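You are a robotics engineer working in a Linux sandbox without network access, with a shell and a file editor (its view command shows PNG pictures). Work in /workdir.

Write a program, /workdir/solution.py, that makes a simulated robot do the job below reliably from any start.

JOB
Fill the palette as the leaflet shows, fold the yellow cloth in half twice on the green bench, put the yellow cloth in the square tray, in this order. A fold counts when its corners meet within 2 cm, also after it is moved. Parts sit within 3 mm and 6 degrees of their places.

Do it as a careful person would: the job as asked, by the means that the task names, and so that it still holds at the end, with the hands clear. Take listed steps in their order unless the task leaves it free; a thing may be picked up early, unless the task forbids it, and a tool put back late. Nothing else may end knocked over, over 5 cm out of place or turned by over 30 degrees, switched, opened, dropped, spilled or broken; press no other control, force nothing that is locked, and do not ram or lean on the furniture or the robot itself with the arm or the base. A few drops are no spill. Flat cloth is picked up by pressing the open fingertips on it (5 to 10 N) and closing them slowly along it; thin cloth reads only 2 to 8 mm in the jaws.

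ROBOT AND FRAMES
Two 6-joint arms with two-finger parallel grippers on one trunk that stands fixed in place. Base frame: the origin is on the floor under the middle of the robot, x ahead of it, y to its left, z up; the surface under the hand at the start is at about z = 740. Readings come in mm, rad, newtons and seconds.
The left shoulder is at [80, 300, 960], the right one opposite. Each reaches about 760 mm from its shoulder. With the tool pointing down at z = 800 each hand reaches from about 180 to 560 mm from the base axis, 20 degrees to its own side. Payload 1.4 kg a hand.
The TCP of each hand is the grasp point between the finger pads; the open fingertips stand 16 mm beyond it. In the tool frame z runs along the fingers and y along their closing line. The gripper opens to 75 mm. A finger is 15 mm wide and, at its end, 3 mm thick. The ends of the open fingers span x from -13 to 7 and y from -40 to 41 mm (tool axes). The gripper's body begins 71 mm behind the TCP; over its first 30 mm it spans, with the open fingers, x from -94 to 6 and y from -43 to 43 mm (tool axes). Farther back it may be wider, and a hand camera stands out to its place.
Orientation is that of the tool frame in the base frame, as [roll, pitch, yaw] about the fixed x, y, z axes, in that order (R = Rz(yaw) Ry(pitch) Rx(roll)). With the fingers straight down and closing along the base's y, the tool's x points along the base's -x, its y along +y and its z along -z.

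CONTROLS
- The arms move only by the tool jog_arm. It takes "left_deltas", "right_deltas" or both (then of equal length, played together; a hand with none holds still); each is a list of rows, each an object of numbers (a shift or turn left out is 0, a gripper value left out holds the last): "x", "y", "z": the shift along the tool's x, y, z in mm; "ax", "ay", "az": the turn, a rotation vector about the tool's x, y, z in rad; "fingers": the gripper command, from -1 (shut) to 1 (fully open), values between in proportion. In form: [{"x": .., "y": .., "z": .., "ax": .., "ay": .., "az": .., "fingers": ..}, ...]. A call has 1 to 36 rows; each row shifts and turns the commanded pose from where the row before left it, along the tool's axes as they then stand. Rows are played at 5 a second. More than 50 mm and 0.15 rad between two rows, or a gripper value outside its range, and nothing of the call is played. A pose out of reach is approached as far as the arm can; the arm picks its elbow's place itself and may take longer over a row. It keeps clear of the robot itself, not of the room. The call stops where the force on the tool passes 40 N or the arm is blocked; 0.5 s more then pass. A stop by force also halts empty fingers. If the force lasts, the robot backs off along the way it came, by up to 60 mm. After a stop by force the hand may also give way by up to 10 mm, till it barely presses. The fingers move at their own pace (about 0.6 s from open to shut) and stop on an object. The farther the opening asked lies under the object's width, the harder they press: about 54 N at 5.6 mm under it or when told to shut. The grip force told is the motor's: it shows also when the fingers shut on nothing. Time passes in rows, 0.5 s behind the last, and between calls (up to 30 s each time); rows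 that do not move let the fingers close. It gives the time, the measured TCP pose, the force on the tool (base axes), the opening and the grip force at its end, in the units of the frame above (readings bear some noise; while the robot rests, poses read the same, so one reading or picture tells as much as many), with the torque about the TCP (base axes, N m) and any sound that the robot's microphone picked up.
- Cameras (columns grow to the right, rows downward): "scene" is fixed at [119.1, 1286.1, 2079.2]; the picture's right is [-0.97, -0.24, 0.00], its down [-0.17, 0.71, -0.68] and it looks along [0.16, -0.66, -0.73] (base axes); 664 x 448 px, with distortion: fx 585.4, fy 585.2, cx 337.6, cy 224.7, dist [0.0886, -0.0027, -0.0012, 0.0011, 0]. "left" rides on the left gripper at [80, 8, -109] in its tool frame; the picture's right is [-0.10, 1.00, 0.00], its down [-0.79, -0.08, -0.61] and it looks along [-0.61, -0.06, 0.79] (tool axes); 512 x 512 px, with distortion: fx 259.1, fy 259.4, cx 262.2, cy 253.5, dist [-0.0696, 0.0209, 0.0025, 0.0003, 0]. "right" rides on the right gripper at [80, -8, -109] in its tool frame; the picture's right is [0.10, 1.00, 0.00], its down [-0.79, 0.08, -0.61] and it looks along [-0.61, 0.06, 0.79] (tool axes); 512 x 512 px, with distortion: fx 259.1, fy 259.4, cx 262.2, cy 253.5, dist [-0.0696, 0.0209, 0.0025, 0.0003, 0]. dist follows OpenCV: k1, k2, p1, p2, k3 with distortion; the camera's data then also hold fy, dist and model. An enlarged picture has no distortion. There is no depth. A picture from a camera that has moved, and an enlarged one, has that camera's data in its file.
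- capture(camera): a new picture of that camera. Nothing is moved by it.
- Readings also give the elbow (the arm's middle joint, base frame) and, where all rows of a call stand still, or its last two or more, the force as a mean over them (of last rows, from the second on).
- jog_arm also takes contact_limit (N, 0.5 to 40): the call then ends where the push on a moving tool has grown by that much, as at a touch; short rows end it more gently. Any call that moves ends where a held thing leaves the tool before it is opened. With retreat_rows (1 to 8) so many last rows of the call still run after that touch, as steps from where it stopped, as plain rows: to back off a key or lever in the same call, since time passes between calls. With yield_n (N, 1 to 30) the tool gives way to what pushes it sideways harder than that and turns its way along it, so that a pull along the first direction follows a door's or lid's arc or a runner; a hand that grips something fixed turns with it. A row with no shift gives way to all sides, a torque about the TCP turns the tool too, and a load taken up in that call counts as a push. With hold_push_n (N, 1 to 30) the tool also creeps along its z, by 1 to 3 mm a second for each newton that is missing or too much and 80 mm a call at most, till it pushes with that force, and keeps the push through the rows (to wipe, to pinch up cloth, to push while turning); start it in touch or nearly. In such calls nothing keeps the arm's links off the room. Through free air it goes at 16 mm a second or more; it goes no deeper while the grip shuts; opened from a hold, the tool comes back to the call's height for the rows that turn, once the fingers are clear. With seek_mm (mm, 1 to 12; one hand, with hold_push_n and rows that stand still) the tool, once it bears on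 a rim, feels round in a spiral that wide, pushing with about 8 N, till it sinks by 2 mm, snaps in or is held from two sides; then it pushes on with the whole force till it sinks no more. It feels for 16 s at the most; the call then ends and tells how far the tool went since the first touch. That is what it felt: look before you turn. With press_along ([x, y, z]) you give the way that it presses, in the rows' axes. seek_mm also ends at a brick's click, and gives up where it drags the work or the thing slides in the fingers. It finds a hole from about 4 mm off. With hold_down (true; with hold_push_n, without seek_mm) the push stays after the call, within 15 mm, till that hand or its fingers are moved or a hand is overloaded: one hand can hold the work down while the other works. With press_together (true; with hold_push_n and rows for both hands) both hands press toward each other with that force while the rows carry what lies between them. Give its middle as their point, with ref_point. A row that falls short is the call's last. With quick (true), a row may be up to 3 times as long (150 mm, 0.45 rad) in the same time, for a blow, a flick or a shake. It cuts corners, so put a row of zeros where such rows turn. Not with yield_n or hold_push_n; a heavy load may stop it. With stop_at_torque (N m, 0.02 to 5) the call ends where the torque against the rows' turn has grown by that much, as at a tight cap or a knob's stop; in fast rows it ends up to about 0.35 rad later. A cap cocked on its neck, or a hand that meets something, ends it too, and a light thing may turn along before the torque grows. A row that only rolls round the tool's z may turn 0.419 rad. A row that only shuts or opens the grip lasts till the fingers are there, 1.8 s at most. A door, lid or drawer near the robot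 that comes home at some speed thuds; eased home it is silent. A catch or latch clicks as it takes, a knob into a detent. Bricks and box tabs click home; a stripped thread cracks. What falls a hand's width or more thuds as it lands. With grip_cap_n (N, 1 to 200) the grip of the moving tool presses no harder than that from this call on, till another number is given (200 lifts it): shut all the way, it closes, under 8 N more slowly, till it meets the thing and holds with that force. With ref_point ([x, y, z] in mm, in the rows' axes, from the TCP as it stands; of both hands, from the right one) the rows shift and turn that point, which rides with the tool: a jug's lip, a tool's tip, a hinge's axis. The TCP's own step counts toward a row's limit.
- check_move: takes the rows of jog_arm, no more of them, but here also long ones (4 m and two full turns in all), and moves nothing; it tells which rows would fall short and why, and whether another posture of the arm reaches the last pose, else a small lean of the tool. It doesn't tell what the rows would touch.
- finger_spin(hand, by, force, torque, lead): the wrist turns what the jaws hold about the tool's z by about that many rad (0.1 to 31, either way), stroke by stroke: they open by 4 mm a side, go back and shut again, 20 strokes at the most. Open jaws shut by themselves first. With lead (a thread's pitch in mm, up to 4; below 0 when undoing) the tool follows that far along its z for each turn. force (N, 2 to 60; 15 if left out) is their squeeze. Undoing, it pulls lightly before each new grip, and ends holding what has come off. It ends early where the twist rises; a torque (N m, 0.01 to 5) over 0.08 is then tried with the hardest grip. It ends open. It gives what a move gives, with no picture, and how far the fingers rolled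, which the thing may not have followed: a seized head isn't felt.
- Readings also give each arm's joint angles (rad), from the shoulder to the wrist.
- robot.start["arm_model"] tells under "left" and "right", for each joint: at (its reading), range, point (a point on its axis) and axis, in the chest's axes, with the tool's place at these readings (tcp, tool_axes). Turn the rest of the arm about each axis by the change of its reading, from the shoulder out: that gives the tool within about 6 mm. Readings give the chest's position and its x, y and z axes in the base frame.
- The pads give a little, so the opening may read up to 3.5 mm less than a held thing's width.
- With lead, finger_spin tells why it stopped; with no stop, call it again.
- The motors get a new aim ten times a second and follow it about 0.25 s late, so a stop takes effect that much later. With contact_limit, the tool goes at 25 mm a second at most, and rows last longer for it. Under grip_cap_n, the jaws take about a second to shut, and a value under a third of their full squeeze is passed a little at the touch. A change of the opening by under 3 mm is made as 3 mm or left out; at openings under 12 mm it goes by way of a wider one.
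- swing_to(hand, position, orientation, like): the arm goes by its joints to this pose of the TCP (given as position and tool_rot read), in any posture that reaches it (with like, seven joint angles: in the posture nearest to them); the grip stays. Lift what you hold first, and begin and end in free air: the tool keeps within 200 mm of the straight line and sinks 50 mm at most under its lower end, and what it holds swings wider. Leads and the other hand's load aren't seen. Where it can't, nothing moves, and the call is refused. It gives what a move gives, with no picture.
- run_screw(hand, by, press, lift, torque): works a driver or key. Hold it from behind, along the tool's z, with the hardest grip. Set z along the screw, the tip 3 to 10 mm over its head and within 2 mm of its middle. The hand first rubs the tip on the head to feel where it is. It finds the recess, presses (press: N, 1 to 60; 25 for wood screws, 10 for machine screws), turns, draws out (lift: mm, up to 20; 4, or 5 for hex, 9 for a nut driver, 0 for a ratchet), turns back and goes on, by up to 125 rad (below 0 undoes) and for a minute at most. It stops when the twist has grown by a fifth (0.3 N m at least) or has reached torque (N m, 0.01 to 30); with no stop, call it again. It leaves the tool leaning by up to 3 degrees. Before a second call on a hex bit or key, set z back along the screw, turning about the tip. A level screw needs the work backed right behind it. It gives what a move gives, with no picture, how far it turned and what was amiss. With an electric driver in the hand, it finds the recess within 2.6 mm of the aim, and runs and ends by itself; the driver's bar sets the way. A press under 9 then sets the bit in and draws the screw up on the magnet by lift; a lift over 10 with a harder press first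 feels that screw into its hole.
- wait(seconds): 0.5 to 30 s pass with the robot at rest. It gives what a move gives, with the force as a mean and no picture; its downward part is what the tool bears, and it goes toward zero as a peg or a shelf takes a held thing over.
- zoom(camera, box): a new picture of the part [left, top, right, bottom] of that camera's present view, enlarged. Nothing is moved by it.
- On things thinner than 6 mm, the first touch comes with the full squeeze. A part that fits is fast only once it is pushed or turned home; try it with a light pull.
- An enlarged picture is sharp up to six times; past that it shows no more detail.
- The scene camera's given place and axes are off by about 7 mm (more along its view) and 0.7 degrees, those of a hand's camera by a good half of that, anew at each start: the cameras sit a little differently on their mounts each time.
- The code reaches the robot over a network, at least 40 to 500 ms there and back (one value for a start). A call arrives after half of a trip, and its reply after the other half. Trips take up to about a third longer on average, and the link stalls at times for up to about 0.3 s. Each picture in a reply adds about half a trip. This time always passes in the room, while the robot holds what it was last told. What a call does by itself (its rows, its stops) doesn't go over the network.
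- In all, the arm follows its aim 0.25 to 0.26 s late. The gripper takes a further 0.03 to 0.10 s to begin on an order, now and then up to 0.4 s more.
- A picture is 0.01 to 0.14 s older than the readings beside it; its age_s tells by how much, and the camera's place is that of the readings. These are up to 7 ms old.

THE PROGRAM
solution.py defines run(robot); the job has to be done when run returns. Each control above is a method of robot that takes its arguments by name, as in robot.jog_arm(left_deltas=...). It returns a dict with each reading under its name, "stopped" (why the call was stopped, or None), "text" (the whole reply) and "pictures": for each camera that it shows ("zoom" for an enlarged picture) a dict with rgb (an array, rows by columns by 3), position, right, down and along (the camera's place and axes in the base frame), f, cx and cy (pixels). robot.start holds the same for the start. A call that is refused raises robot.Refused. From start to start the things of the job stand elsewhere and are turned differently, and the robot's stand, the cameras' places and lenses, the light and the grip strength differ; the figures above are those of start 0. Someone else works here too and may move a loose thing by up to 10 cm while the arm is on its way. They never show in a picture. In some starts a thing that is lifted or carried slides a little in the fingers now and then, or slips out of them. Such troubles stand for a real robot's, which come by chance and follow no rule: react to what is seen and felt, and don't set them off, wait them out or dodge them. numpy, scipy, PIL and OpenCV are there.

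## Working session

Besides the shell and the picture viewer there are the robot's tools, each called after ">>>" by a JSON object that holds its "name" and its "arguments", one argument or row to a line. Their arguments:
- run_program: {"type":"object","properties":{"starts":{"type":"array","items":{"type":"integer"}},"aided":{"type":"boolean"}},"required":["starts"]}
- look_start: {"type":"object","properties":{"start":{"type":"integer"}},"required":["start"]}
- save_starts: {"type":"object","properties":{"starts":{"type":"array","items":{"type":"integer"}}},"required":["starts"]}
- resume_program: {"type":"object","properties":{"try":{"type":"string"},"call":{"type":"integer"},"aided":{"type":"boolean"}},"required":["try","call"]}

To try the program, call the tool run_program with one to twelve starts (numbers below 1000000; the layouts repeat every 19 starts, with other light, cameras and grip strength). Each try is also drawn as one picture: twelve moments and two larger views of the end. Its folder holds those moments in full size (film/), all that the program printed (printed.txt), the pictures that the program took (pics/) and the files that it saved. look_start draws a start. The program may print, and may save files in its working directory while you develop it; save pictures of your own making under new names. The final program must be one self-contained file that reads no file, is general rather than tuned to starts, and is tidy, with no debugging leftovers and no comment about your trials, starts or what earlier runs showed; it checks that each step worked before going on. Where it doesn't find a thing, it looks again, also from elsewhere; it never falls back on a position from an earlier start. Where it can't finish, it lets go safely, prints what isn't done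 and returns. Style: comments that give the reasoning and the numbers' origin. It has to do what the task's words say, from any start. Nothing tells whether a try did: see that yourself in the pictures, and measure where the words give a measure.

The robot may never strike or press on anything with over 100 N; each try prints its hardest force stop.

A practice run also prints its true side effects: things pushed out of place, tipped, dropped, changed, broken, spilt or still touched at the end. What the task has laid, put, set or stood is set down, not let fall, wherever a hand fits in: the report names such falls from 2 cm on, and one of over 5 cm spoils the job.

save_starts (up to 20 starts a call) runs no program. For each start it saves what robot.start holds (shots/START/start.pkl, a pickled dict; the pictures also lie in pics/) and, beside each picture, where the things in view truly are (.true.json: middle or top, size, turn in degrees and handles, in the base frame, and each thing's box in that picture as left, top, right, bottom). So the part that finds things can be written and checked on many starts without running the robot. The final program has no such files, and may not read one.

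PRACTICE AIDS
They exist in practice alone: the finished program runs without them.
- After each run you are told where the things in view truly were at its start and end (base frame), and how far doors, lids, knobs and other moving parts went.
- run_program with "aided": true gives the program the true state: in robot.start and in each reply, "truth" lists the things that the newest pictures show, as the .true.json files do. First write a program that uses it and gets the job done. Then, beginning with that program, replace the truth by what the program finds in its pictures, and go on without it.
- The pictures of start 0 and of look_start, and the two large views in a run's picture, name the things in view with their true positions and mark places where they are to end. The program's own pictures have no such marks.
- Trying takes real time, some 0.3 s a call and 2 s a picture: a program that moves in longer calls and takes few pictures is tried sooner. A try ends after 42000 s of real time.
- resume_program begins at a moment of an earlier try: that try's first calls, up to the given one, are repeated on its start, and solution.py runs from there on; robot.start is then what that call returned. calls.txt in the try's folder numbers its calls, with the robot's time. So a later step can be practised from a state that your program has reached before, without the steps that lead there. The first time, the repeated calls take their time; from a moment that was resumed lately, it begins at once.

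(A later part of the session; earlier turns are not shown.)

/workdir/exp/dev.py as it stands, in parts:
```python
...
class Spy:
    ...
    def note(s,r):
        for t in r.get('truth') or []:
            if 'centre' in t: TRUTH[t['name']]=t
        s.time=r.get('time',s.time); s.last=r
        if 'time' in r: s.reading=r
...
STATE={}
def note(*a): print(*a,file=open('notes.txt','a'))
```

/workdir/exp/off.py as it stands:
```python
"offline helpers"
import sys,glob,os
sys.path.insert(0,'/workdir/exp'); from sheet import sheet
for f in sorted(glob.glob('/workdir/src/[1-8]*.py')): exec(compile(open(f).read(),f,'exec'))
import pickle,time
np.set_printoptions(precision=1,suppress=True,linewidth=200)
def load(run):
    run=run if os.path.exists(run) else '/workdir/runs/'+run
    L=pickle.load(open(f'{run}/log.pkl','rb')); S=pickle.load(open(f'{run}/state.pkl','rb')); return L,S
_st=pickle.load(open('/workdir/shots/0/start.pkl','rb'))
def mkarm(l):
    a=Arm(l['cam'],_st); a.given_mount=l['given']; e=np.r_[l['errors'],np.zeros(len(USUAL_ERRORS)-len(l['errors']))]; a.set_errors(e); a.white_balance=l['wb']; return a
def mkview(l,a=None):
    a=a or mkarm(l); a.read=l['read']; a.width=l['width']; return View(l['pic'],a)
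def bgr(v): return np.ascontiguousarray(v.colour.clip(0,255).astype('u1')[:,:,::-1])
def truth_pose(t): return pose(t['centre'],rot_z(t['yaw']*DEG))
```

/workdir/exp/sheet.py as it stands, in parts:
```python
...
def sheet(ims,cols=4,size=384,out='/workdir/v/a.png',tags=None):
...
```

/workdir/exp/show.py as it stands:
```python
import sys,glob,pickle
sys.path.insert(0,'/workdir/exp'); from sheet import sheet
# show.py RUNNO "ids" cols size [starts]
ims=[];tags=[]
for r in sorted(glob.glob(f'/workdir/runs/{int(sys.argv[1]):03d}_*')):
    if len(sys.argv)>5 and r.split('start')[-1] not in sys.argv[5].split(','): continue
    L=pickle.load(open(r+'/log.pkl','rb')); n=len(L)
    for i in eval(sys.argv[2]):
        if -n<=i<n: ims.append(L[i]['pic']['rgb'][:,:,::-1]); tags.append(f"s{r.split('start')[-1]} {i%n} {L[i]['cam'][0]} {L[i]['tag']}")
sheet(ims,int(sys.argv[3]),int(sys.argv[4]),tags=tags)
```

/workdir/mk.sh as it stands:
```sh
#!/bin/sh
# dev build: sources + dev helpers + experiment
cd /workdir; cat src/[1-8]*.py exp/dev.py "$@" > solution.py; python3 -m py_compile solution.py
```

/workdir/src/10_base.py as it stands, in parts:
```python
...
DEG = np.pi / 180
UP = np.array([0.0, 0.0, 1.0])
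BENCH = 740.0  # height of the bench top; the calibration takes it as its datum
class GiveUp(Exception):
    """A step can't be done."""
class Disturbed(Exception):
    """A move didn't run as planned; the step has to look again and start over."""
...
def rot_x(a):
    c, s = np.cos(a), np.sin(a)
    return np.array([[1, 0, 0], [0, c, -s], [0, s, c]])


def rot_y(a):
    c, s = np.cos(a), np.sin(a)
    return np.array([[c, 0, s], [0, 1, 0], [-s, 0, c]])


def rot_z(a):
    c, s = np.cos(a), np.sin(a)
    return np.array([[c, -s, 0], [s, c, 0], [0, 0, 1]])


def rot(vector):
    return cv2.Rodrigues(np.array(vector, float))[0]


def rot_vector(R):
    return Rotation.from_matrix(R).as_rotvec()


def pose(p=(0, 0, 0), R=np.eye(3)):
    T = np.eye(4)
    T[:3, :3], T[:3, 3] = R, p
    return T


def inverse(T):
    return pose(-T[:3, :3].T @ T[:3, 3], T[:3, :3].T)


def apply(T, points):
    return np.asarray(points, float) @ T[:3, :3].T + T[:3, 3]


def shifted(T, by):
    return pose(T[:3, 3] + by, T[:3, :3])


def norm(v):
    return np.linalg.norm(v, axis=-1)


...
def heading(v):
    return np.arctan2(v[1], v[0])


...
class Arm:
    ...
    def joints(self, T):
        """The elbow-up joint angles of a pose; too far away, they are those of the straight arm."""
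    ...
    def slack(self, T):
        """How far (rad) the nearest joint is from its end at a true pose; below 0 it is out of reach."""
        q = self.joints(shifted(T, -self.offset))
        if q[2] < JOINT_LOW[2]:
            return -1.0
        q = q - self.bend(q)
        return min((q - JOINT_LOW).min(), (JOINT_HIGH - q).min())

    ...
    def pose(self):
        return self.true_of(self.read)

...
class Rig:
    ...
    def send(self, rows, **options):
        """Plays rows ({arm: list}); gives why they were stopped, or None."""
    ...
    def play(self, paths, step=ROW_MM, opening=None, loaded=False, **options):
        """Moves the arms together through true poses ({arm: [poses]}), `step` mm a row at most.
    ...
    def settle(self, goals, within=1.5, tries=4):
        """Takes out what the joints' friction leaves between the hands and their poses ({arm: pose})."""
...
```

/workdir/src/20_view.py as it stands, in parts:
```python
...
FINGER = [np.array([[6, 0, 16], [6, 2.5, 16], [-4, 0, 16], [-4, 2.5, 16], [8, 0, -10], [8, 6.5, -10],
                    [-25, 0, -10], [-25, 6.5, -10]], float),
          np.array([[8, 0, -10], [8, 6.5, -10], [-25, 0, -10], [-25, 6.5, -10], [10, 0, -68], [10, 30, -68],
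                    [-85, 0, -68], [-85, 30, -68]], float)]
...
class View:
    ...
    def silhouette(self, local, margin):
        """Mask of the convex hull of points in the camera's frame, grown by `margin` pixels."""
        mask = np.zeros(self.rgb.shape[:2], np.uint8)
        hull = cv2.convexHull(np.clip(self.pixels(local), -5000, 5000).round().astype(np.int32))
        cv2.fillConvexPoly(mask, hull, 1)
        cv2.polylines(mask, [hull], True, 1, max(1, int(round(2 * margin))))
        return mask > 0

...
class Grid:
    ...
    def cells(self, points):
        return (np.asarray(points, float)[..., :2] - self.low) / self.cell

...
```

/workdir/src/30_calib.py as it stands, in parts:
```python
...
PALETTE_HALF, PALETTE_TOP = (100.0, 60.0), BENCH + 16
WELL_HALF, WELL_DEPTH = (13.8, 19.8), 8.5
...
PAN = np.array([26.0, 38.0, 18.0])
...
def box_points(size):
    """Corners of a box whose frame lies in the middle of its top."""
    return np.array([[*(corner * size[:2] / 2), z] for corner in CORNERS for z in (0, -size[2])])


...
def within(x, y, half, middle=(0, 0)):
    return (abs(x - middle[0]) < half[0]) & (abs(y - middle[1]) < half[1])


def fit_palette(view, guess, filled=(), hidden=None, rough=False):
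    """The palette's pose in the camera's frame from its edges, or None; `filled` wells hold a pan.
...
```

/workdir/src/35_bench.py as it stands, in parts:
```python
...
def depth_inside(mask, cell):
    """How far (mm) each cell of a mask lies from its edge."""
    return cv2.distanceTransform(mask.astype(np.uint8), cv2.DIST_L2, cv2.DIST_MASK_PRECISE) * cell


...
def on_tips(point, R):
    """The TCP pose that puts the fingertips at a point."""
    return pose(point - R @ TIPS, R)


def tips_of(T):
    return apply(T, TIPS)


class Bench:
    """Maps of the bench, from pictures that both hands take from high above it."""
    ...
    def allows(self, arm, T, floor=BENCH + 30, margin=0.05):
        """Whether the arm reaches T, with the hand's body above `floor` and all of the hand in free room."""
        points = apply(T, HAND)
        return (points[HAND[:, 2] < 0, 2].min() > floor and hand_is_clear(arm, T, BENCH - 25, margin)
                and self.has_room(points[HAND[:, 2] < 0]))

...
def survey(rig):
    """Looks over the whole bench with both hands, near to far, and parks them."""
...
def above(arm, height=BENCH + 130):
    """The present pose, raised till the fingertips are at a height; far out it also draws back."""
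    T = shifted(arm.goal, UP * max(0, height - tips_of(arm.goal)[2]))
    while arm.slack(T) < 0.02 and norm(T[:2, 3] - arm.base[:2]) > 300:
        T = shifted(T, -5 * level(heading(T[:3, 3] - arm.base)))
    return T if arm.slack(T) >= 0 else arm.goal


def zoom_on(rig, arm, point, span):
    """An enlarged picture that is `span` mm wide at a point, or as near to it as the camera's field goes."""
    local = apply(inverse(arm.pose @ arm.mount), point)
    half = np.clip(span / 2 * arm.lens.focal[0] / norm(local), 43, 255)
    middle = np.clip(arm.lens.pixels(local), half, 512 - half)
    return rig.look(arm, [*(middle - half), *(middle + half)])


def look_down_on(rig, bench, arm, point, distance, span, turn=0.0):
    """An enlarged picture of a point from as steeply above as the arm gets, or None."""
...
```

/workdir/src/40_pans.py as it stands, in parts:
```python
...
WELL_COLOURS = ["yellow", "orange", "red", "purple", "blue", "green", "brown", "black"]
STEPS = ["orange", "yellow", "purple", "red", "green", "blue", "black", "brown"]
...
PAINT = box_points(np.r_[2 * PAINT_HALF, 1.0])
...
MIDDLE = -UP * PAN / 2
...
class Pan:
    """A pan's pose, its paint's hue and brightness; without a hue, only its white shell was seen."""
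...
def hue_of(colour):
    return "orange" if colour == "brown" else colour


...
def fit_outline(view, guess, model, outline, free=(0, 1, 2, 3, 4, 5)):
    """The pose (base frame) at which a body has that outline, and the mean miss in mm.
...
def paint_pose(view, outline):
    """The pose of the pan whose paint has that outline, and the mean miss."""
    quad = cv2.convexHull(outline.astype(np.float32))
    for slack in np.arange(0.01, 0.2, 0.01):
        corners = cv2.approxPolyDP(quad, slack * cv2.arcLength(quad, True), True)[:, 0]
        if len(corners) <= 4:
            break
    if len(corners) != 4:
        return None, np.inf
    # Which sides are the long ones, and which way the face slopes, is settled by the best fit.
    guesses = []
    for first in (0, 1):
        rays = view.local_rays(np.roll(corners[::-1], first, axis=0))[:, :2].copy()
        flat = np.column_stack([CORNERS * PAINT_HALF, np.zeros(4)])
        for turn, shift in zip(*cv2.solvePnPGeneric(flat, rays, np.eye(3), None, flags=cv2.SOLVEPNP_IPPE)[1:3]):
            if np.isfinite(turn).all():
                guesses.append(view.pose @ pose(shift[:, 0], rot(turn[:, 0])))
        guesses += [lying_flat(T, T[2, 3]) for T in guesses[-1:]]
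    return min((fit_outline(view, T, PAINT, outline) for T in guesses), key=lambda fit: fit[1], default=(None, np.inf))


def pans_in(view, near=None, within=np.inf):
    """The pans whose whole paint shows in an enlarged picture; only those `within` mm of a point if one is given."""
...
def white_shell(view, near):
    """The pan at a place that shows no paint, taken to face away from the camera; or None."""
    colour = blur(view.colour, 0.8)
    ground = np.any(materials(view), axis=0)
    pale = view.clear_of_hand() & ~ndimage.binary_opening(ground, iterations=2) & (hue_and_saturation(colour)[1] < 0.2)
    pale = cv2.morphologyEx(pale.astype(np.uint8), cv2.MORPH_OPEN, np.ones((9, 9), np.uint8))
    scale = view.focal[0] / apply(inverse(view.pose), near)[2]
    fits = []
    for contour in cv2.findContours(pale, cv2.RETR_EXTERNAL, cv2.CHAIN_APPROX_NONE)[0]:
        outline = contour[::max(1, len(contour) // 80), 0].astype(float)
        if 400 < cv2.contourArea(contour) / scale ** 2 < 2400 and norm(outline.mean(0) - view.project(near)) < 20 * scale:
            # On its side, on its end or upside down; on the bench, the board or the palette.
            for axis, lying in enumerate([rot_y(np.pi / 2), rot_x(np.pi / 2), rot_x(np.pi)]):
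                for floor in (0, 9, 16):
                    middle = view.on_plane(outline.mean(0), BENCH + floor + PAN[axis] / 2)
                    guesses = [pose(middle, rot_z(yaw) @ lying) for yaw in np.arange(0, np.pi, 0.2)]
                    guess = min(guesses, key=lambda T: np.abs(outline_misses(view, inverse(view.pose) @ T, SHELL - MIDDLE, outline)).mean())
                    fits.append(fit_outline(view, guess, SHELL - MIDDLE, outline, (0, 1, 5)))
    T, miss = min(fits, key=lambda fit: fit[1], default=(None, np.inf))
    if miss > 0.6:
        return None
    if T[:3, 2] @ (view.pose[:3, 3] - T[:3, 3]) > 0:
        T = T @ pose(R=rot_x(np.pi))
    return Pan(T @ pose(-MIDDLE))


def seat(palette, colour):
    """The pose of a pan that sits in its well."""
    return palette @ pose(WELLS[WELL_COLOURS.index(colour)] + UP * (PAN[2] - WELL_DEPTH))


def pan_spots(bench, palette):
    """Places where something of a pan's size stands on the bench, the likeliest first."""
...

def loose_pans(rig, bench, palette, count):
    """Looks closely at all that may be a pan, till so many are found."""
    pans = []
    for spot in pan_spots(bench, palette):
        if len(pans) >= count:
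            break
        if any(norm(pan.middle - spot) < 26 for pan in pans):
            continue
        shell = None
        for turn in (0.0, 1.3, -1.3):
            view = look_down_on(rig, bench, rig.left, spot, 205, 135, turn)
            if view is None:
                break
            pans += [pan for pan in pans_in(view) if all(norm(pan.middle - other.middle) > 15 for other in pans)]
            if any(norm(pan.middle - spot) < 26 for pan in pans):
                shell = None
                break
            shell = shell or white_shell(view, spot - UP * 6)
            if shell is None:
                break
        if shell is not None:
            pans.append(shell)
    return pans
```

```bash
cd /workdir; python3 - <<'E'
p='/workdir/src/40_pans.py'; s=open(p).read()
s=s.replace('''    return min((fit_outline(view, T, PAINT, outline) for T in guesses), key=lambda fit: fit[1], default=(None, np.inf))
''','''    fits = [fit_outline(view, T, PAINT, outline) for T in guesses]
    return min((fit for fit in fits if faces_camera(view, fit[0])), key=lambda fit: fit[1], default=(None, np.inf))


def faces_camera(view, T):
    return T[:3, 2] @ (view.pose[:3, 3] - T[:3, 3]) > 0
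''')
s=s.replace('''    if T[:3, 2] @ (view.pose[:3, 3] - T[:3, 3]) > 0:
        T = T @ pose(R=rot_x(np.pi))
    return Pan(T @ pose(-MIDDLE))''','''    return Pan(T @ pose(R=rot_x(np.pi * faces_camera(view, T))) @ pose(-MIDDLE))''')
open(p,'w').write(s)
E
cat > src/45_fill.py <<'E'


# ------------------------------------------------------------------ filling the palette

GRIP_DEPTH = 8.0    # of the fingertips under a pan's top; a seated pan stands 9.5 mm proud
CARRY = BENCH + 58  # with the fingertips this high, a held pan just clears the others
ROLL = 1.1          # turned this far, a pan topples onto its next face (from 0.97 rad on)


def finger_points(opening):
    """Points on the last 26 mm of both fingers, in tool axes (see FINGER)."""
    return np.array([[x, side * (opening / 2 + y), 16 - back] for side in (-1, 1) for back in (0, 8, 16, 26)
                     for x in np.linspace(-4 - 0.8 * back, 6, 4) for y in (0, 2.5 + 0.15 * back)])


def at_tip_height(T, z):
    return shifted(T, UP * max(0, z - tips_of(T)[2]))


def nearest_twin(T, to):
    """Of the poses in which a pan looks the same, or its bare shell does, the nearest to another."""
    twins = [T @ pose(MIDDLE, turn) @ pose(-MIDDLE) for turn in (np.eye(3), rot_z(np.pi), rot_x(np.pi), rot_y(np.pi))]
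    return max(twins, key=lambda twin: np.trace(twin[:3, :3].T @ to[:3, :3]))


class Filler:
    """Brings the pans into their wells with the left hand."""

    def __init__(self, rig, palette):
        self.rig, self.arm, self.palette = rig, rig.left, palette
        self.bench, self.seated, self.loose = None, [], []

    # ---- planning

    def gap(self, T, opening, own):
        """How far the fingers are from the other pans at a pose; 0 where the hand can't go."""
        fingers = apply(T, finger_points(opening))
        local = apply(inverse(self.palette), fingers)
        floor = np.where(within(local[:, 0], local[:, 1], PALETTE_HALF), PALETTE_TOP - 2.5, BENCH + 1.5)
        if np.any(fingers[:, 2] < floor) or not self.bench.allows(self.arm, T) or self.arm.slack(at_tip_height(T, CARRY)) < 0.02:
            return 0.0
        others = [pan for pan in self.loose if pan is not own] + [Pan(seat(self.palette, colour)) for colour in self.seated]
        return min([pan.gap(fingers) for pan in others if norm(pan.middle - T[:3, 3]) < 90], default=20.0)

    def grips(self, pan):
        """Ways to pinch a pan by two opposite faces: (cost, the tool's pose in the pan's frame, the axis pinched)."""
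        depth = GRIP_DEPTH if pan.upright else min(PAN[pan.standing] / 2, 13)
        tips = pan.middle + pan.up * (PAN[pan.standing] / 2 - depth)
        for axis in {0, 1, 2} - {pan.standing}:
            for across in (pan.pose[:3, axis], -pan.pose[:3, axis]):
                for lean in np.arange(-0.55, 0.76, 0.05):
                    T = on_tips(tips, np.column_stack([np.cross(pan.up, across), across, -pan.up]) @ rot_y(lean))
                    gap = self.gap(T, PAN[axis] + 10, pan)
                    if gap > 1:
                        yield abs(lean) + self.strain(T, gap), inverse(pan.pose) @ T, axis

    def strain(self, T, gap):
        return 0.1 * max(0, 6 - gap) + 2 * max(0, 0.2 - self.arm.slack(T))

    def best_move(self, pan, goals):
        """The cheapest (grip, axis, goal) that takes a pan to one of goals(axis), or None."""
        moves = []
        for cost, grip, axis in self.grips(pan):
            for extra, goal in goals(axis):
                gap = self.gap(goal @ grip, PAN[axis] + 5, pan)
                if gap > 0.5:
                    moves.append((cost + extra + self.strain(goal @ grip, gap), grip, axis, goal))
        return min(moves, key=lambda move: move[0])[1:] if moves else None

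    def free_spot(self, pan):
        """A bare place on the bench where the arm can take a pan from all sides."""
        points = self.bench.grid.points(BENCH)
        room = depth_inside(self.bench.bare, self.bench.grid.cell)
        for other in self.loose:
            if other is not pan:
                room = np.minimum(room, norm(points - other.middle) - 20)
        score = np.minimum(room, 70) - 0.3 * np.abs(norm(points[..., :2] - self.arm.base[:2]) - 330) - 0.02 * norm(points - pan.middle)
        return points[np.unravel_index(score.argmax(), score.shape)]

    def resting_goals(self, pan, axis, spot):
        """Poses to set a pan down at a spot: as it lies, or, better, rolled toward having its paint up."""
        across = pan.pose[:3, axis]
        levelled = np.column_stack([across, np.cross(pan.up, across), pan.up]).T @ pan.pose[:3, :3]
        turns = [(0.0 if pan.upright else 3.0, levelled)]
        if not pan.upright and axis != 2:
            turns += [(0.0, rot_x(roll) @ levelled) for roll in (ROLL, -ROLL) if (rot_x(roll) @ levelled)[2, 2] > levelled[2, 2] + 0.4]
        # With the jaws closing toward the shoulder, the wrist is free to lean far to either side.
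        for cost, R in turns:
            for yaw in heading(spot - self.arm.base) + np.array([0, np.pi]):
                T = pose(spot, rot_z(yaw) @ R) @ pose(-MIDDLE)
                yield cost, shifted(T, UP * (BENCH + 0.5 - apply(T, box_points(PAN))[:, 2].min()))

    # ---- moving

    def travel(self, T, **options):
        self.rig.move(self.arm, above(self.arm, CARRY), at_tip_height(T, CARRY), T, **options)

    def sight(self, expected, painted=True, span=75):
        """A close picture of a pan, and the pose in which it shows the pan or None."""
        view = zoom_on(self.rig, self.arm, expected[:3, 3], span)
        pans = pans_in(view, expected[:3, 3], 14) if painted else []
        if not pans and not Pan(expected).upright:
            pans = [white_shell(view, apply(expected, MIDDLE))]
        return view, nearest_twin(pans[0].pose, expected) if pans and pans[0] else None

    def pick(self, pan, grip, width):
        """Takes a pan up; gives its pose in the tool's frame."""
        rig, arm, T = self.rig, self.arm, pan.pose
        self.travel(shifted(T @ grip, pan.up * 24), opening=width + 10 if pan.upright else width + 24)
        for _ in range(3):
            _, T = self.sight(T, pan.upright)
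            if T is None:
                raise Disturbed("the pan isn't where it was")
            if norm((T @ grip)[:3, 3] + pan.up * 24 - arm.pose[:3, 3]) < 5:
                break
            rig.move(arm, shifted(T @ grip, pan.up * 24))
        # The picture tells the pan's place and heading better than its slope.
        T = pose(T[:3, 3], rot(pan.up * (rot_vector(T[:3, :3] @ pan.pose[:3, :3].T) @ pan.up)) @ pan.pose[:3, :3])
        rig.move(arm, shifted(T @ grip, pan.up * 14), opening=width + 10)
        rig.settle({arm: shifted(T @ grip, pan.up * 14)}, 1.2, 2)
        rig.move(arm, T @ grip, step=7)
        rig.settle({arm: T @ grip}, 1.0, 2)
        held = inverse(arm.pose) @ T
        rig.fingers([arm], 0)
        self.loose.remove(pan)
        if abs(arm.width - width + 1.5) > 3.5:
            raise Disturbed("the jaws didn't close on the pan")
        rig.move(arm, shifted(arm.pose, pan.up * 12), step=12)
        return held

    def set_down(self, held, goal, width):
        rig, arm = self.rig, self.arm
        self.travel(shifted(goal, UP * 8) @ inverse(held))
        rig.move(arm, goal @ inverse(held), step=4)
        rig.fingers([arm], width + 14, 2)
        rig.move(arm, above(arm, CARRY))

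    def line_up(self, colour, held, goal, height):
        """Holds the pan over its well by what the pictures show of both; gives how it is held, and its seat."""
        rig, arm = self.rig, self.arm
        filled = [WELL_COLOURS.index(each) for each in self.seated]
        for _ in range(5):
            _, T = self.sight(arm.pose @ held, span=60)
            if T is None:
                raise Disturbed("the pan doesn't show in the fingers")
            held = inverse(arm.pose) @ T
            view = zoom_on(rig, arm, goal[:3, 3] + 30 * arm.pose[:3, 0], 210)
            pan = view.silhouette(apply(inverse(view.pose) @ T, box_points(PAN)), 6)
            seen = fit_palette(view, self.palette, filled, pan)
            if seen is None:
                raise Disturbed("the palette isn't where it was")
            goal = nearest_twin(seat(view.pose @ seen, colour), goal)
            foot = apply(inverse(goal) @ T, box_points(PAN)[1::2]) - box_points(PAN)[1::2]
            note('  line', colour, foot.mean(0), np.abs(foot[:, :2]).max(0), rot_vector((inverse(goal) @ T)[:3, :3]) / DEG, 'held', held[:3, 3], 'pal', (view.pose @ seen)[:3, 3] - self.palette[:3, 3])
            if np.abs(foot[:, :2]).max() < 0.5 and foot[:, 2].mean() < height + 2:
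                break
            over = shifted(goal, UP * height) @ inverse(held)
            arm.aim = arm.read
            rig.move(arm, over, step=10)
            rig.settle({arm: over}, 0.35, 3)
        return held, goal

    def insert(self, colour, held, goal, width):
        rig, arm = self.rig, self.arm
        self.travel(shifted(goal, UP * (WELL_DEPTH + 13)) @ inverse(held))
        held, goal = self.line_up(colour, held, goal, WELL_DEPTH + 3)
        left = lambda: (arm.pose @ held)[2, 3] - goal[2, 3]
        arm.aim = arm.read
        rig.play({arm: [shifted(arm.pose, -UP * (left() + 3))]}, step=4)
        note('  down', apply(inverse(goal), (arm.pose @ held)[:3, 3]), arm.force)
        if left() > 2.5:
            down = [float(v) for v in arm.pose[:3, :3].T @ -UP]
            rig.send({arm: [{}] * 3}, hold_push_n=6, seek_mm=4, press_along=down)
            note('  seek', apply(inverse(goal), (arm.pose @ held)[:3, 3]), arm.force, rig.robot.last['text'][-200:])
        rig.fingers([arm], width + 5)
        arm.aim = arm.read
        rig.move(arm, shifted(arm.pose, UP * 28), step=14)
        _, T = self.sight(goal)
        note('  sits', T is not None and (apply(inverse(goal), T[:3, 3]), rot_vector((inverse(goal) @ T)[:3, :3]) / DEG))
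        if T is None or norm(T[:3, 3] - goal[:3, 3]) > 2.8 or norm(rot_vector((inverse(goal) @ T)[:3, :3])) > 5 * DEG:
            raise Disturbed("the pan doesn't sit in its well")
        self.seated.append(colour)

    # ---- the steps

    def shift(self, pan):
        """Sets a pan down where it is easy to reach, and turns its paint up if it can."""
        spot = self.free_spot(pan)
        move = self.best_move(pan, lambda axis: self.resting_goals(pan, axis, spot))
        if move is None:
            raise GiveUp("the hand can't get at a pan")
        grip, axis, goal = move
        note('shift', pan.hue, pan.middle, 'to', spot, 'axis', axis, 'up', pan.pose[2, 2], goal[2, 2], 'lean', np.arccos(-(pan.pose @ grip)[2, 2]) / DEG, np.arccos(-(goal @ grip)[2, 2]) / DEG)
        self.set_down(self.pick(pan, grip, PAN[axis]), goal, PAN[axis])
        self.loose += pans_at(self.rig, self.bench, spot + UP * 20, self.loose)

    def pan_for(self, colour):
        pans = sorted((pan for pan in self.loose if pan.hue == hue_of(colour)), key=lambda pan: pan.shade)
        if not pans:
            raise Disturbed("a pan is lost")
        return pans[-1] if colour == "orange" else pans[0]

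    def place(self, colour):
        pan, goal = self.pan_for(colour), seat(self.palette, colour)
        # Between the rows of wells the fingers have 26 mm, between neighbours in a row only 8.
        move = pan.upright and self.best_move(pan, lambda axis: [(0.3 * (axis == 0), goal @ pose(R=rot_z(turn))) for turn in (0, np.pi)])
        if not move:
            return self.shift(pan)
        grip, axis, goal = move
        note('place', colour, pan.middle, 'axis', axis, 'lean', np.arccos(-grip[2, 2]) / DEG, 'q', self.arm.joints(pan.pose @ grip), self.arm.joints(goal @ grip), 't', self.rig.robot.time, 'call', self.rig.robot.calls)
        self.insert(colour, self.pick(pan, grip, PAN[axis]), goal, PAN[axis])

    def take_stock(self):
        self.bench = survey(self.rig)
        self.loose = loose_pans(self.rig, self.bench, self.palette, len(STEPS) - len(self.seated))
E
python3 - <<'E'
p='/workdir/src/40_pans.py'; s=open(p).read()
i=s.index('def loose_pans')
s=s[:i]+'''def pans_at(rig, bench, spot, known):
    """The pans besides the known ones that show from close above a spot; a bare shell is looked at from three sides."""
    pans, shell = [], None
    for turn in (0.0, 1.3, -1.3):
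        view = look_down_on(rig, bench, rig.left, spot, 205, 135, turn)
        if view is None:
            break
        pans += [pan for pan in pans_in(view) if all(norm(pan.middle - other.middle) > 15 for other in known + pans)]
        if any(norm(pan.middle - spot) < 26 for pan in pans):
            return pans
        shell = shell or white_shell(view, spot - UP * 6)
        if shell is None:
            break
    return pans + [shell] * (shell is not None)


def loose_pans(rig, bench, palette, count):
    """Looks closely at all that may be a pan, till so many are found."""
    pans = []
    for spot in pan_spots(bench, palette):
        if len(pans) < count and all(norm(pan.middle - spot) > 26 for pan in pans):
            pans += pans_at(rig, bench, spot, pans)
    return pans
'''
open(p,'w').write(s)
E
cat > exp/e10.py <<'E'
def pan_errs(pans):
    o=[]
    for p in pans:
        tn=min([k for k in TRUTH if 'paint' in k],key=lambda k:norm(p.middle-TRUTH[k]['centre'])); u=TRUTH[tn]
        o.append(f"{p.hue}/{tn.split()[0]} {p.middle-u['centre']} {np.arccos(p.pose[2,2])/DEG:.0f}/{u['tilt']} {p.shade:.2f}")
    return o
def main(rig,pal):
    F=Filler(rig,pal); TAG[0]='stock'; F.take_stock(); note('stock',len(F.loose),rig.robot.time,*['\n   '+s for s in pan_errs(F.loose)])
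    STATE['pal']=pal
    for c in STEPS[:3]:
        TAG[0]=c
        for k in range(3):
            if c not in F.seated: F.place(c)
    print(F.seated)
E
./mk.sh exp/e10.py
```

```text
(no output)
```

>>> {"name": "run_program", "arguments": {
  "starts": [0,4,9],
  "aided": true
}}

```text
start 0: the program ran to its end; ended at 69 s after 76 calls; force stops 0; side effects: wk brown is still touched; picture: runs/015_start0/film.png
truly, at the start (base frame, mm): china palette middle [254.0, 324.0, 748.0], turned -87.0 degrees; yellow paint pan middle [501.0, 333.0, 749.0], turned 176.0 degrees; orange paint pan middle [309.0, 170.0, 749.0], turned 100.0 degrees; red paint pan middle [450.0, 298.0, 758.0], turned 0.0 degrees; purple paint pan middle [443.0, 368.0, 758.0], turned 105.0 degrees; blue paint pan middle [463.0, 200.0, 755.0], turned -171.0 degrees; green paint pan middle [395.0, 299.0, 758.0], turned 86.0 degrees; brown paint pan middle [467.0, 443.0, 758.0], turned 19.0 degrees; black paint pan middle [366.0, 158.0, 749.0], turned -22.0 degrees; yellow cloth middle [393.0, 13.0, 759.0], its own corners [[321.0, 6.0, 741.0], [405.0, -57.0, 741.0], [456.0, -59.0, 741.0], [457.0, 156.0, 741.0]], 27% lying open; green bench top [550.0, 250.0, 740.0], turned -90.0 degrees; square tray top [305.0, -291.0, 745.0], turned -82.0 degrees; pan board middle [415.0, 330.0, 744.0], turned -90.0 degrees; square tray middle [305.0, -291.0, 755.0], turned -82.0 degrees
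truly, at the end (base frame, mm): china palette middle [254.0, 324.0, 748.0], turned -87.0 degrees; yellow paint pan middle [501.0, 333.0, 749.0], turned 176.0 degrees; red paint pan middle [450.0, 298.0, 758.0], turned 0.0 degrees; purple paint pan middle [443.0, 368.0, 758.0], turned 105.0 degrees; blue paint pan middle [463.0, 200.0, 755.0], turned -171.0 degrees; green paint pan middle [395.0, 299.0, 758.0], turned 86.0 degrees; brown paint pan middle [283.0, 367.0, 767.0], turned -87.0 degrees; yellow cloth middle [393.0, 13.0, 759.0], its own corners [[321.0, 6.0, 741.0], [405.0, -57.0, 741.0], [456.0, -59.0, 741.0], [457.0, 156.0, 741.0]], 27% lying open; green bench top [550.0, 250.0, 740.0], turned -90.0 degrees; square tray top [305.0, -291.0, 745.0], turned -82.0 degrees; pan board middle [415.0, 330.0, 744.0], turned -90.0 degrees; square tray middle [305.0, -291.0, 755.0], turned -82.0 degrees
EXC Disturbed("the pan doesn't show in the fingers") [('main', 1354), ('place', 1268), ('insert', 1223), ('line_up', 1202)]
real 225 68.9

start 4: the program ran to its end; ended at 81 s after 70 calls; force stops 0; side effects: wk brown is still touched; picture: runs/015_start4/film.png
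truly, at the start (base frame, mm): china palette middle [256.0, 243.0, 748.0], turned -97.0 degrees; yellow paint pan middle [438.0, 207.0, 758.0], turned -149.0 degrees; orange paint pan middle [380.0, 185.0, 758.0], turned -90.0 degrees; red paint pan middle [449.0, 107.0, 749.0], turned -100.0 degrees; purple paint pan middle [349.0, 408.0, 756.0], turned 135.0 degrees; blue paint pan middle [530.0, 308.0, 749.0], turned -5.0 degrees; green paint pan middle [380.0, 311.0, 758.0], turned 0.0 degrees; brown paint pan middle [406.0, 375.0, 758.0], turned 38.0 degrees; black paint pan middle [384.0, 113.0, 749.0], turned -75.0 degrees; yellow cloth middle [333.0, -68.0, 763.0], its own corners [[260.0, -47.0, 741.0], [304.0, -156.0, 741.0], [362.0, -157.0, 741.0], [400.0, 37.0, 742.0]], 24% lying open; green bench top [550.0, 200.0, 740.0], turned -90.0 degrees; square tray top [307.0, -304.0, 745.0], turned -88.0 degrees; pan board middle [415.0, 280.0, 744.0], turned -90.0 degrees; square tray middle [307.0, -304.0, 755.0], turned -88.0 degrees
truly, at the end (base frame, mm): china palette middle [256.0, 243.0, 748.0], turned -97.0 degrees; yellow paint pan middle [438.0, 207.0, 758.0], turned -149.0 degrees; orange paint pan middle [380.0, 185.0, 758.0], turned -90.0 degrees; red paint pan middle [449.0, 107.0, 749.0], turned -100.0 degrees; purple paint pan middle [349.0, 408.0, 756.0], turned 135.0 degrees; blue paint pan middle [530.0, 308.0, 749.0], turned -5.0 degrees; green paint pan middle [380.0, 311.0, 758.0], turned 0.0 degrees; brown paint pan middle [292.0, 282.0, 767.0], turned -96.0 degrees; yellow cloth middle [333.0, -68.0, 763.0], its own corners [[260.0, -47.0, 741.0], [304.0, -156.0, 741.0], [362.0, -157.0, 741.0], [400.0, 37.0, 742.0]], 24% lying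 open; green bench top [550.0, 200.0, 740.0], turned -90.0 degrees; square tray top [307.0, -304.0, 745.0], turned -88.0 degrees; pan board middle [415.0, 280.0, 744.0], turned -90.0 degrees; square tray middle [307.0, -304.0, 755.0], turned -88.0 degrees; palette leaflet middle [724.0, 217.0, 873.0], turned -77.0 degrees
solution.py:1267: RuntimeWarning: invalid value encountered in arccos
  note('place', colour, pan.middle, 'axis', axis, 'lean', np.arccos(-grip[2, 2]) / DEG, 'q', self.arm.joints(pan.pose @ grip), self.arm.joints(goal @ grip), 't', self.rig.robot.time, 'call', self.rig.robot.calls)
EXC Disturbed("the pan doesn't show in the fingers") [('main', 1354), ('place', 1268), ('insert', 1223), ('line_up', 1202)]
real 221 80.6

start 9: the program ran to its end; ended at 139 s after 108 calls; force stops 0; side effects: wk orange is still touched; picture: runs/015_start9/film.png
truly, at the start (base frame, mm): china palette middle [354.0, 339.0, 748.0], turned -90.0 degrees; yellow paint pan middle [645.0, 393.0, 749.0], turned -19.0 degrees; orange paint pan middle [433.0, 200.0, 749.0], turned -57.0 degrees; red paint pan middle [541.0, 381.0, 758.0], turned -19.0 degrees; purple paint pan middle [480.0, 474.0, 758.0], turned -90.0 degrees; blue paint pan middle [550.0, 285.0, 758.0], turned -90.0 degrees; green paint pan middle [502.0, 204.0, 749.0], turned -137.0 degrees; brown paint pan middle [569.0, 480.0, 758.0], turned -53.0 degrees; black paint pan middle [480.0, 348.0, 758.0], turned -90.0 degrees; yellow cloth middle [432.0, 95.0, 759.0], its own corners [[364.0, 108.0, 741.0], [425.0, 18.0, 741.0], [474.0, 13.0, 741.0], [548.0, 186.0, 743.0]], 24% lying open; green bench top [650.0, 300.0, 740.0], turned -90.0 degrees; square tray top [395.0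, -236.0, 745.0], turned -99.0 degrees; pan board middle [515.0, 380.0, 744.0], turned -90.0 degrees; square tray middle [395.0, -236.0, 755.0], turned -99.0 degrees
truly, at the end (base frame, mm): china palette middle [354.0, 339.0, 748.0], turned -90.0 degrees; yellow paint pan middle [645.0, 393.0, 749.0], turned -19.0 degrees; orange paint pan middle [381.0, 382.0, 770.0], turned -82.0 degrees; red paint pan middle [541.0, 381.0, 758.0], turned -19.0 degrees; purple paint pan middle [480.0, 474.0, 758.0], turned -90.0 degrees; blue paint pan middle [550.0, 285.0, 758.0], turned -90.0 degrees; green paint pan middle [502.0, 204.0, 749.0], turned -137.0 degrees; brown paint pan middle [569.0, 480.0, 758.0], turned -53.0 degrees; black paint pan middle [480.0, 348.0, 758.0], turned -90.0 degrees; yellow cloth middle [432.0, 95.0, 758.0], its own corners [[364.0, 108.0, 741.0], [425.0, 18.0, 741.0], [474.0, 13.0, 741.0], [548.0, 186.0, 743.0]], 24% lying open; green bench top [650.0, 300.0, 740.0], turned -90.0 degrees; square tray top [395.0, -236.0, 745.0], turned -99.0 degrees; pan board middle [515.0, 380.0, 744.0], turned -90.0 degrees; square tray middle [395.0, -236.0, 755.0], turned -99.0 degrees
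EXC Disturbed("the pan doesn't sit in its well") [('main', 1354), ('place', 1268), ('insert', 1238)]
real 448 138.6
```

```bash
cd /workdir; for s in 0 4 9; do echo == $s; cut -c1-330 runs/015_start$s/notes.txt; done; python3 exp/show.py 15 "range(-6,0)" 6 300
```

```text
== 0
stock 6 40.8 
   blue/blue [-1.  -1.3 -0.2] 20/19 0.77 
   red/red [0.8 0.3 0.5] 1/0 0.92 
   yellow/yellow [ 1.2 -0.1 -0.8] 1/0 1.09 
   orange/brown [1.1 2.2 0.7] 1/0 0.62 
   red/blue [248.1 -32.2   0.3] 61/19 1.40 
   purple/blue [238.6 -64.5   2.8] 62/19 0.84
place orange [468.1 445.2 758.7] axis 1 lean 1.2074182697257333e-06 q [ 0.3  1.   1.2  0.9 -0.   0. ] [ 0.1  0.2  2.5  0.4 -0.   1.6] t 40.8 call 42
  line orange [-1.  -0.2 23.8] [1.1 0.3] [ 0.5  1.6 -0.3] held [ 0.7 -0.   6.7] pal [ 0.5 -0.5 -0.4]
  line orange [ 1.   0.  11.5] [1.2 0.2] [-0.7 -0.1 -0.7] held [ 0.5 -0.1  7. ] pal [ 0.5 -0.8 -0.5]
  line orange [ 1.3 -0.7 10.6] [1.5 0.9] [0.6 0.3 0.7] held [0.6 0.  6.7] pal [ 0.7 -0.8 -0.4]
== 4
stock 5 45.2 
   orange/brown [2.5 2.4 1.4] 1/0 0.70 
   purple/purple [ 2.9  2.9 -0.3] 20/20 0.63 
   red/red [ 3.  -2.   3.8] 2/0 0.96 
   black/black [ 1.4 -1.   3. ] 1/0 0.44 
   blue/blue [2.9 2.3 1.9] 2/0 0.86
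place orange [408.5 377.4 759.4] axis 1 lean nan q [ 0.3  0.7  1.7  0.7 -0.  -0.4] [-0.3  0.3  2.5  0.4 -0.   1.4] t 45.2 call 32
  line orange [-2.3  2.7 21.2] [2.4 2.8] [-0.6  1.3 -0.4] held [2.2 0.3 9.3] pal [-2.2 -0.9  0.9]
  line orange [-1.3 -0.5 11.2] [1.5 0.6] [1.1 0.5 0.5] held [2.4 0.3 8.9] pal [-2.  -1.   1.1]
  line orange [-0.6 -0.6 11.6] [0.7 0.6] [-0.2 -0.1 -0.2] held [2.3 0.3 9.2] pal [-2.1 -0.6  1.1]
  line orange [-2.1 -0.9 11.1] [2.2 1. ] [-0.2  0.3 -0.3] held [2.3 0.3 9.2] pal [-2.3 -0.9  1. ]
== 9
stock 7 76.2 
   blue/blue [2.3 3.2 1.6] 1/0 0.83 
   orange/brown [2.4 4.2 2.8] 1/0 0.65 
   purple/purple [2.1 5.3 2.4] 2/0 0.73 
   black/black [2.  1.8 2.1] 2/0 0.42 
   red/red [2.4 4.1 1.6] 1/0 1.01 
   orange/orange [2.  0.7 2.1] 2/0 1.24 
   yellow/yellow [-0.6  3.4  0.3] 1/0 1.12
place orange [435.  200.7 751.1] axis 1 lean 8.537736462515939e-07 q [-0.3  0.8  1.6  0.7  0.   0.7] [ 0.1  0.5  2.1  0.6 -0.   1.7] t 76.2 call 57
  line orange [ 1.5  1.3 22.5] [2.  1.6] [ 2.6 -2.2  1.3] held [ 0.8 -0.   8.9] pal [-1.6  0.5  0.3]
  line orange [-0.8 -1.5 11. ] [0.8 1.5] [-0.3  0.  -0. ] held [0.9 0.  8.8] pal [-1.4 -0.5  1. ]
  line orange [ 0.1 -0.5 11.7] [0.1 0.5] [ 0.1 -0.1 -0. ] held [ 0.8 -0.   8.9] pal [-1.3 -0.6  0.7]
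  line orange [ 0.6 -0.9 11. ] [0.7 0.9] [-0.1  0.  -0.4] held [ 0.8 -0.   8.8] pal [-1.6 -0.3  0.8]
  line orange [ 0.5 -0.6 11.4] [0.6 0.7] [ 0.1 -0.  -0.2] held [0.9 0.  8.8] pal [-1.6  0.1  0.8]
  down [-0.6  0.2  6.9] [-1.1 -0.7  6.1]
  call 105 jog_arm None [('the left tool went since the first touch', [0.0, -1.0, -0.7])]
  seek [ 0.5 -0.2  6.1] [ 1.6 -1.3  7.1] ool's z of: [0.349, -3.84]
the left tool went since the first touch: [0.0, -1.0, -0.7]
chest position: [-0.0, -0.1, 959.9]
chest axes: [[1.0, 0.0, 0.0001], [0.0, 1.0, 0.0001], [-0.0001, -0.0001, 1.0]]
  sits (array([  3.6, -10.4,   9.7]), array([31.1, 18.2,  2.6]))
```

View /workdir/v/a.png

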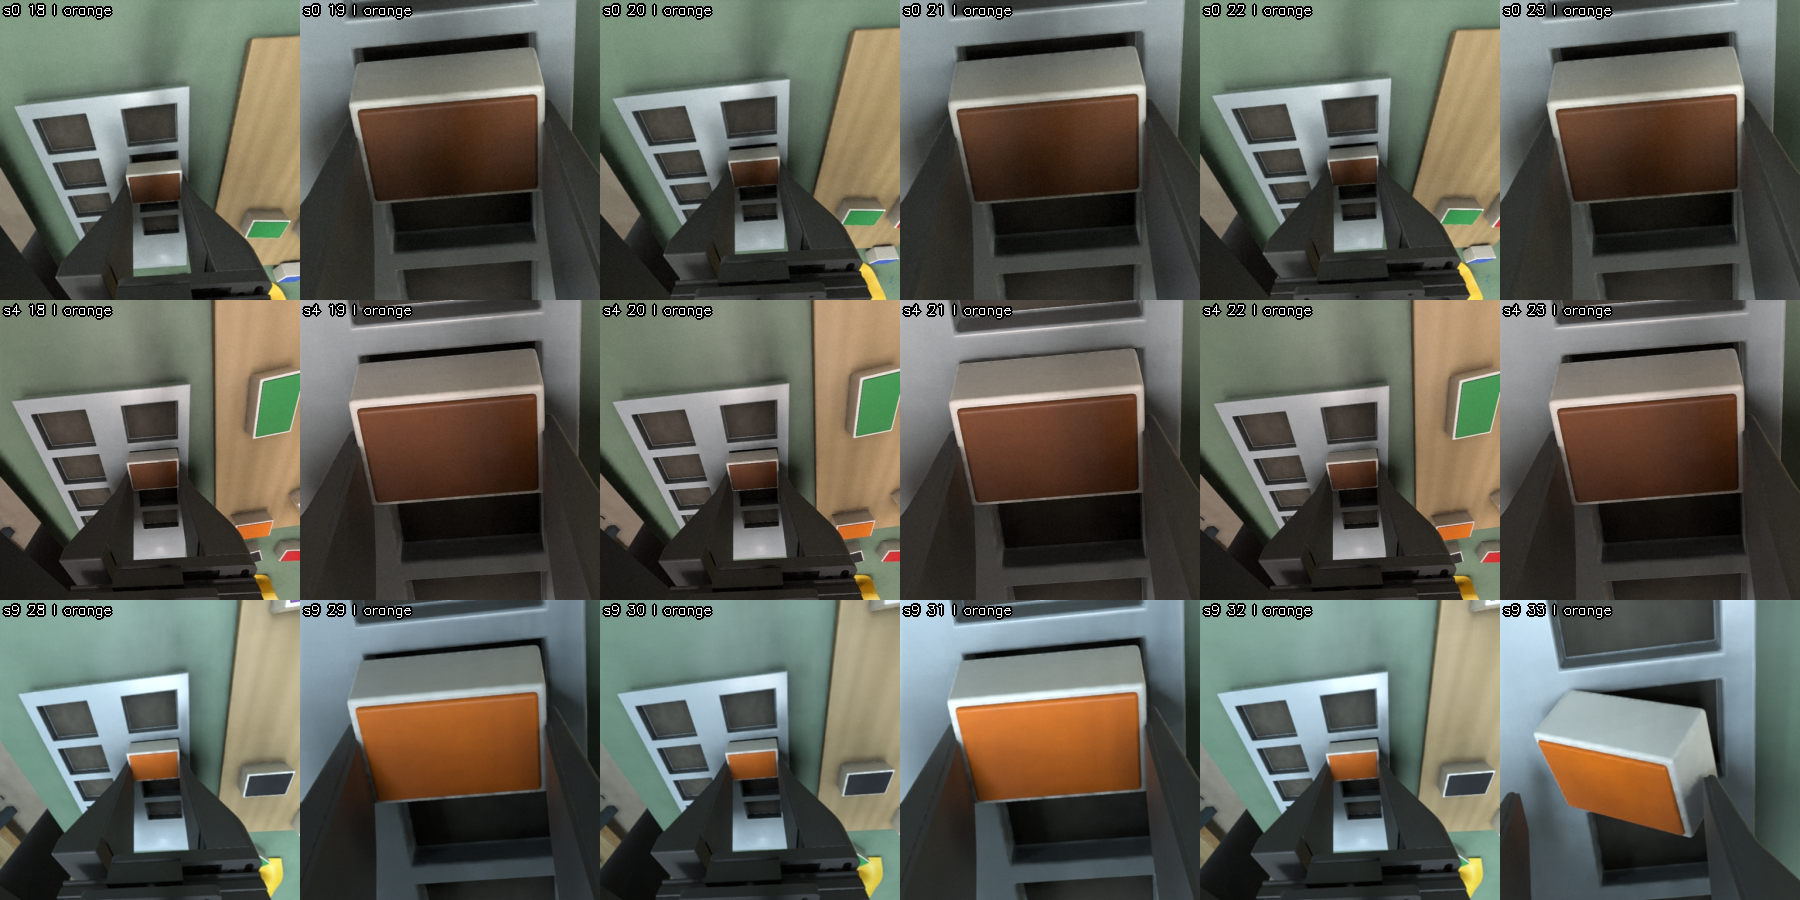

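```bash
cd /workdir; tail -12 runs/015_start9/calls.txt | cut -c1-600; cat > exp/an13.py <<'E'
from off import *
ims=[]
for r in sys.argv[1:]:
    L,S=load(r); V=[mkview(l) for l in L if l['tag']=='stock'][:6]; b=Bench(V); pal=S.get('pal'); 
    im=np.zeros(b.grid.shape+(3,),'u1'); im[b.seen]=(255,255,255); im[b.free]=(120,120,120); im[b.bare]=(80,140,80); im[b.wood]=(90,150,200); im[b.cloth]=(0,220,255); im[~b.top]//=2
    for i,p in enumerate(pan_spots(b,pal)): cv2.circle(im,tuple(b.grid.cells(p).astype(int)),2,(0,0,255),-1)
    ims.append(np.ascontiguousarray(np.rot90(im)[:,::-1]))
    if len(sys.argv)<3: ims+=[bgr(v) for v in V]
sheet(ims,min(4,len(ims)),454)
E
python3 exp/an13.py 015_start4
```

```text
97 113.8 s zoom
98 114.0 s zoom
99 114.5 s zoom
100 115.5 s jog_arm
101 116.3 s jog_arm
102 117.2 s jog_arm
103 118.1 s jog_arm
104 119.6 s jog_arm
105 136.4 s jog_arm
106 137.5 s jog_arm
107 138.6 s jog_arm
108 138.7 s zoom
```

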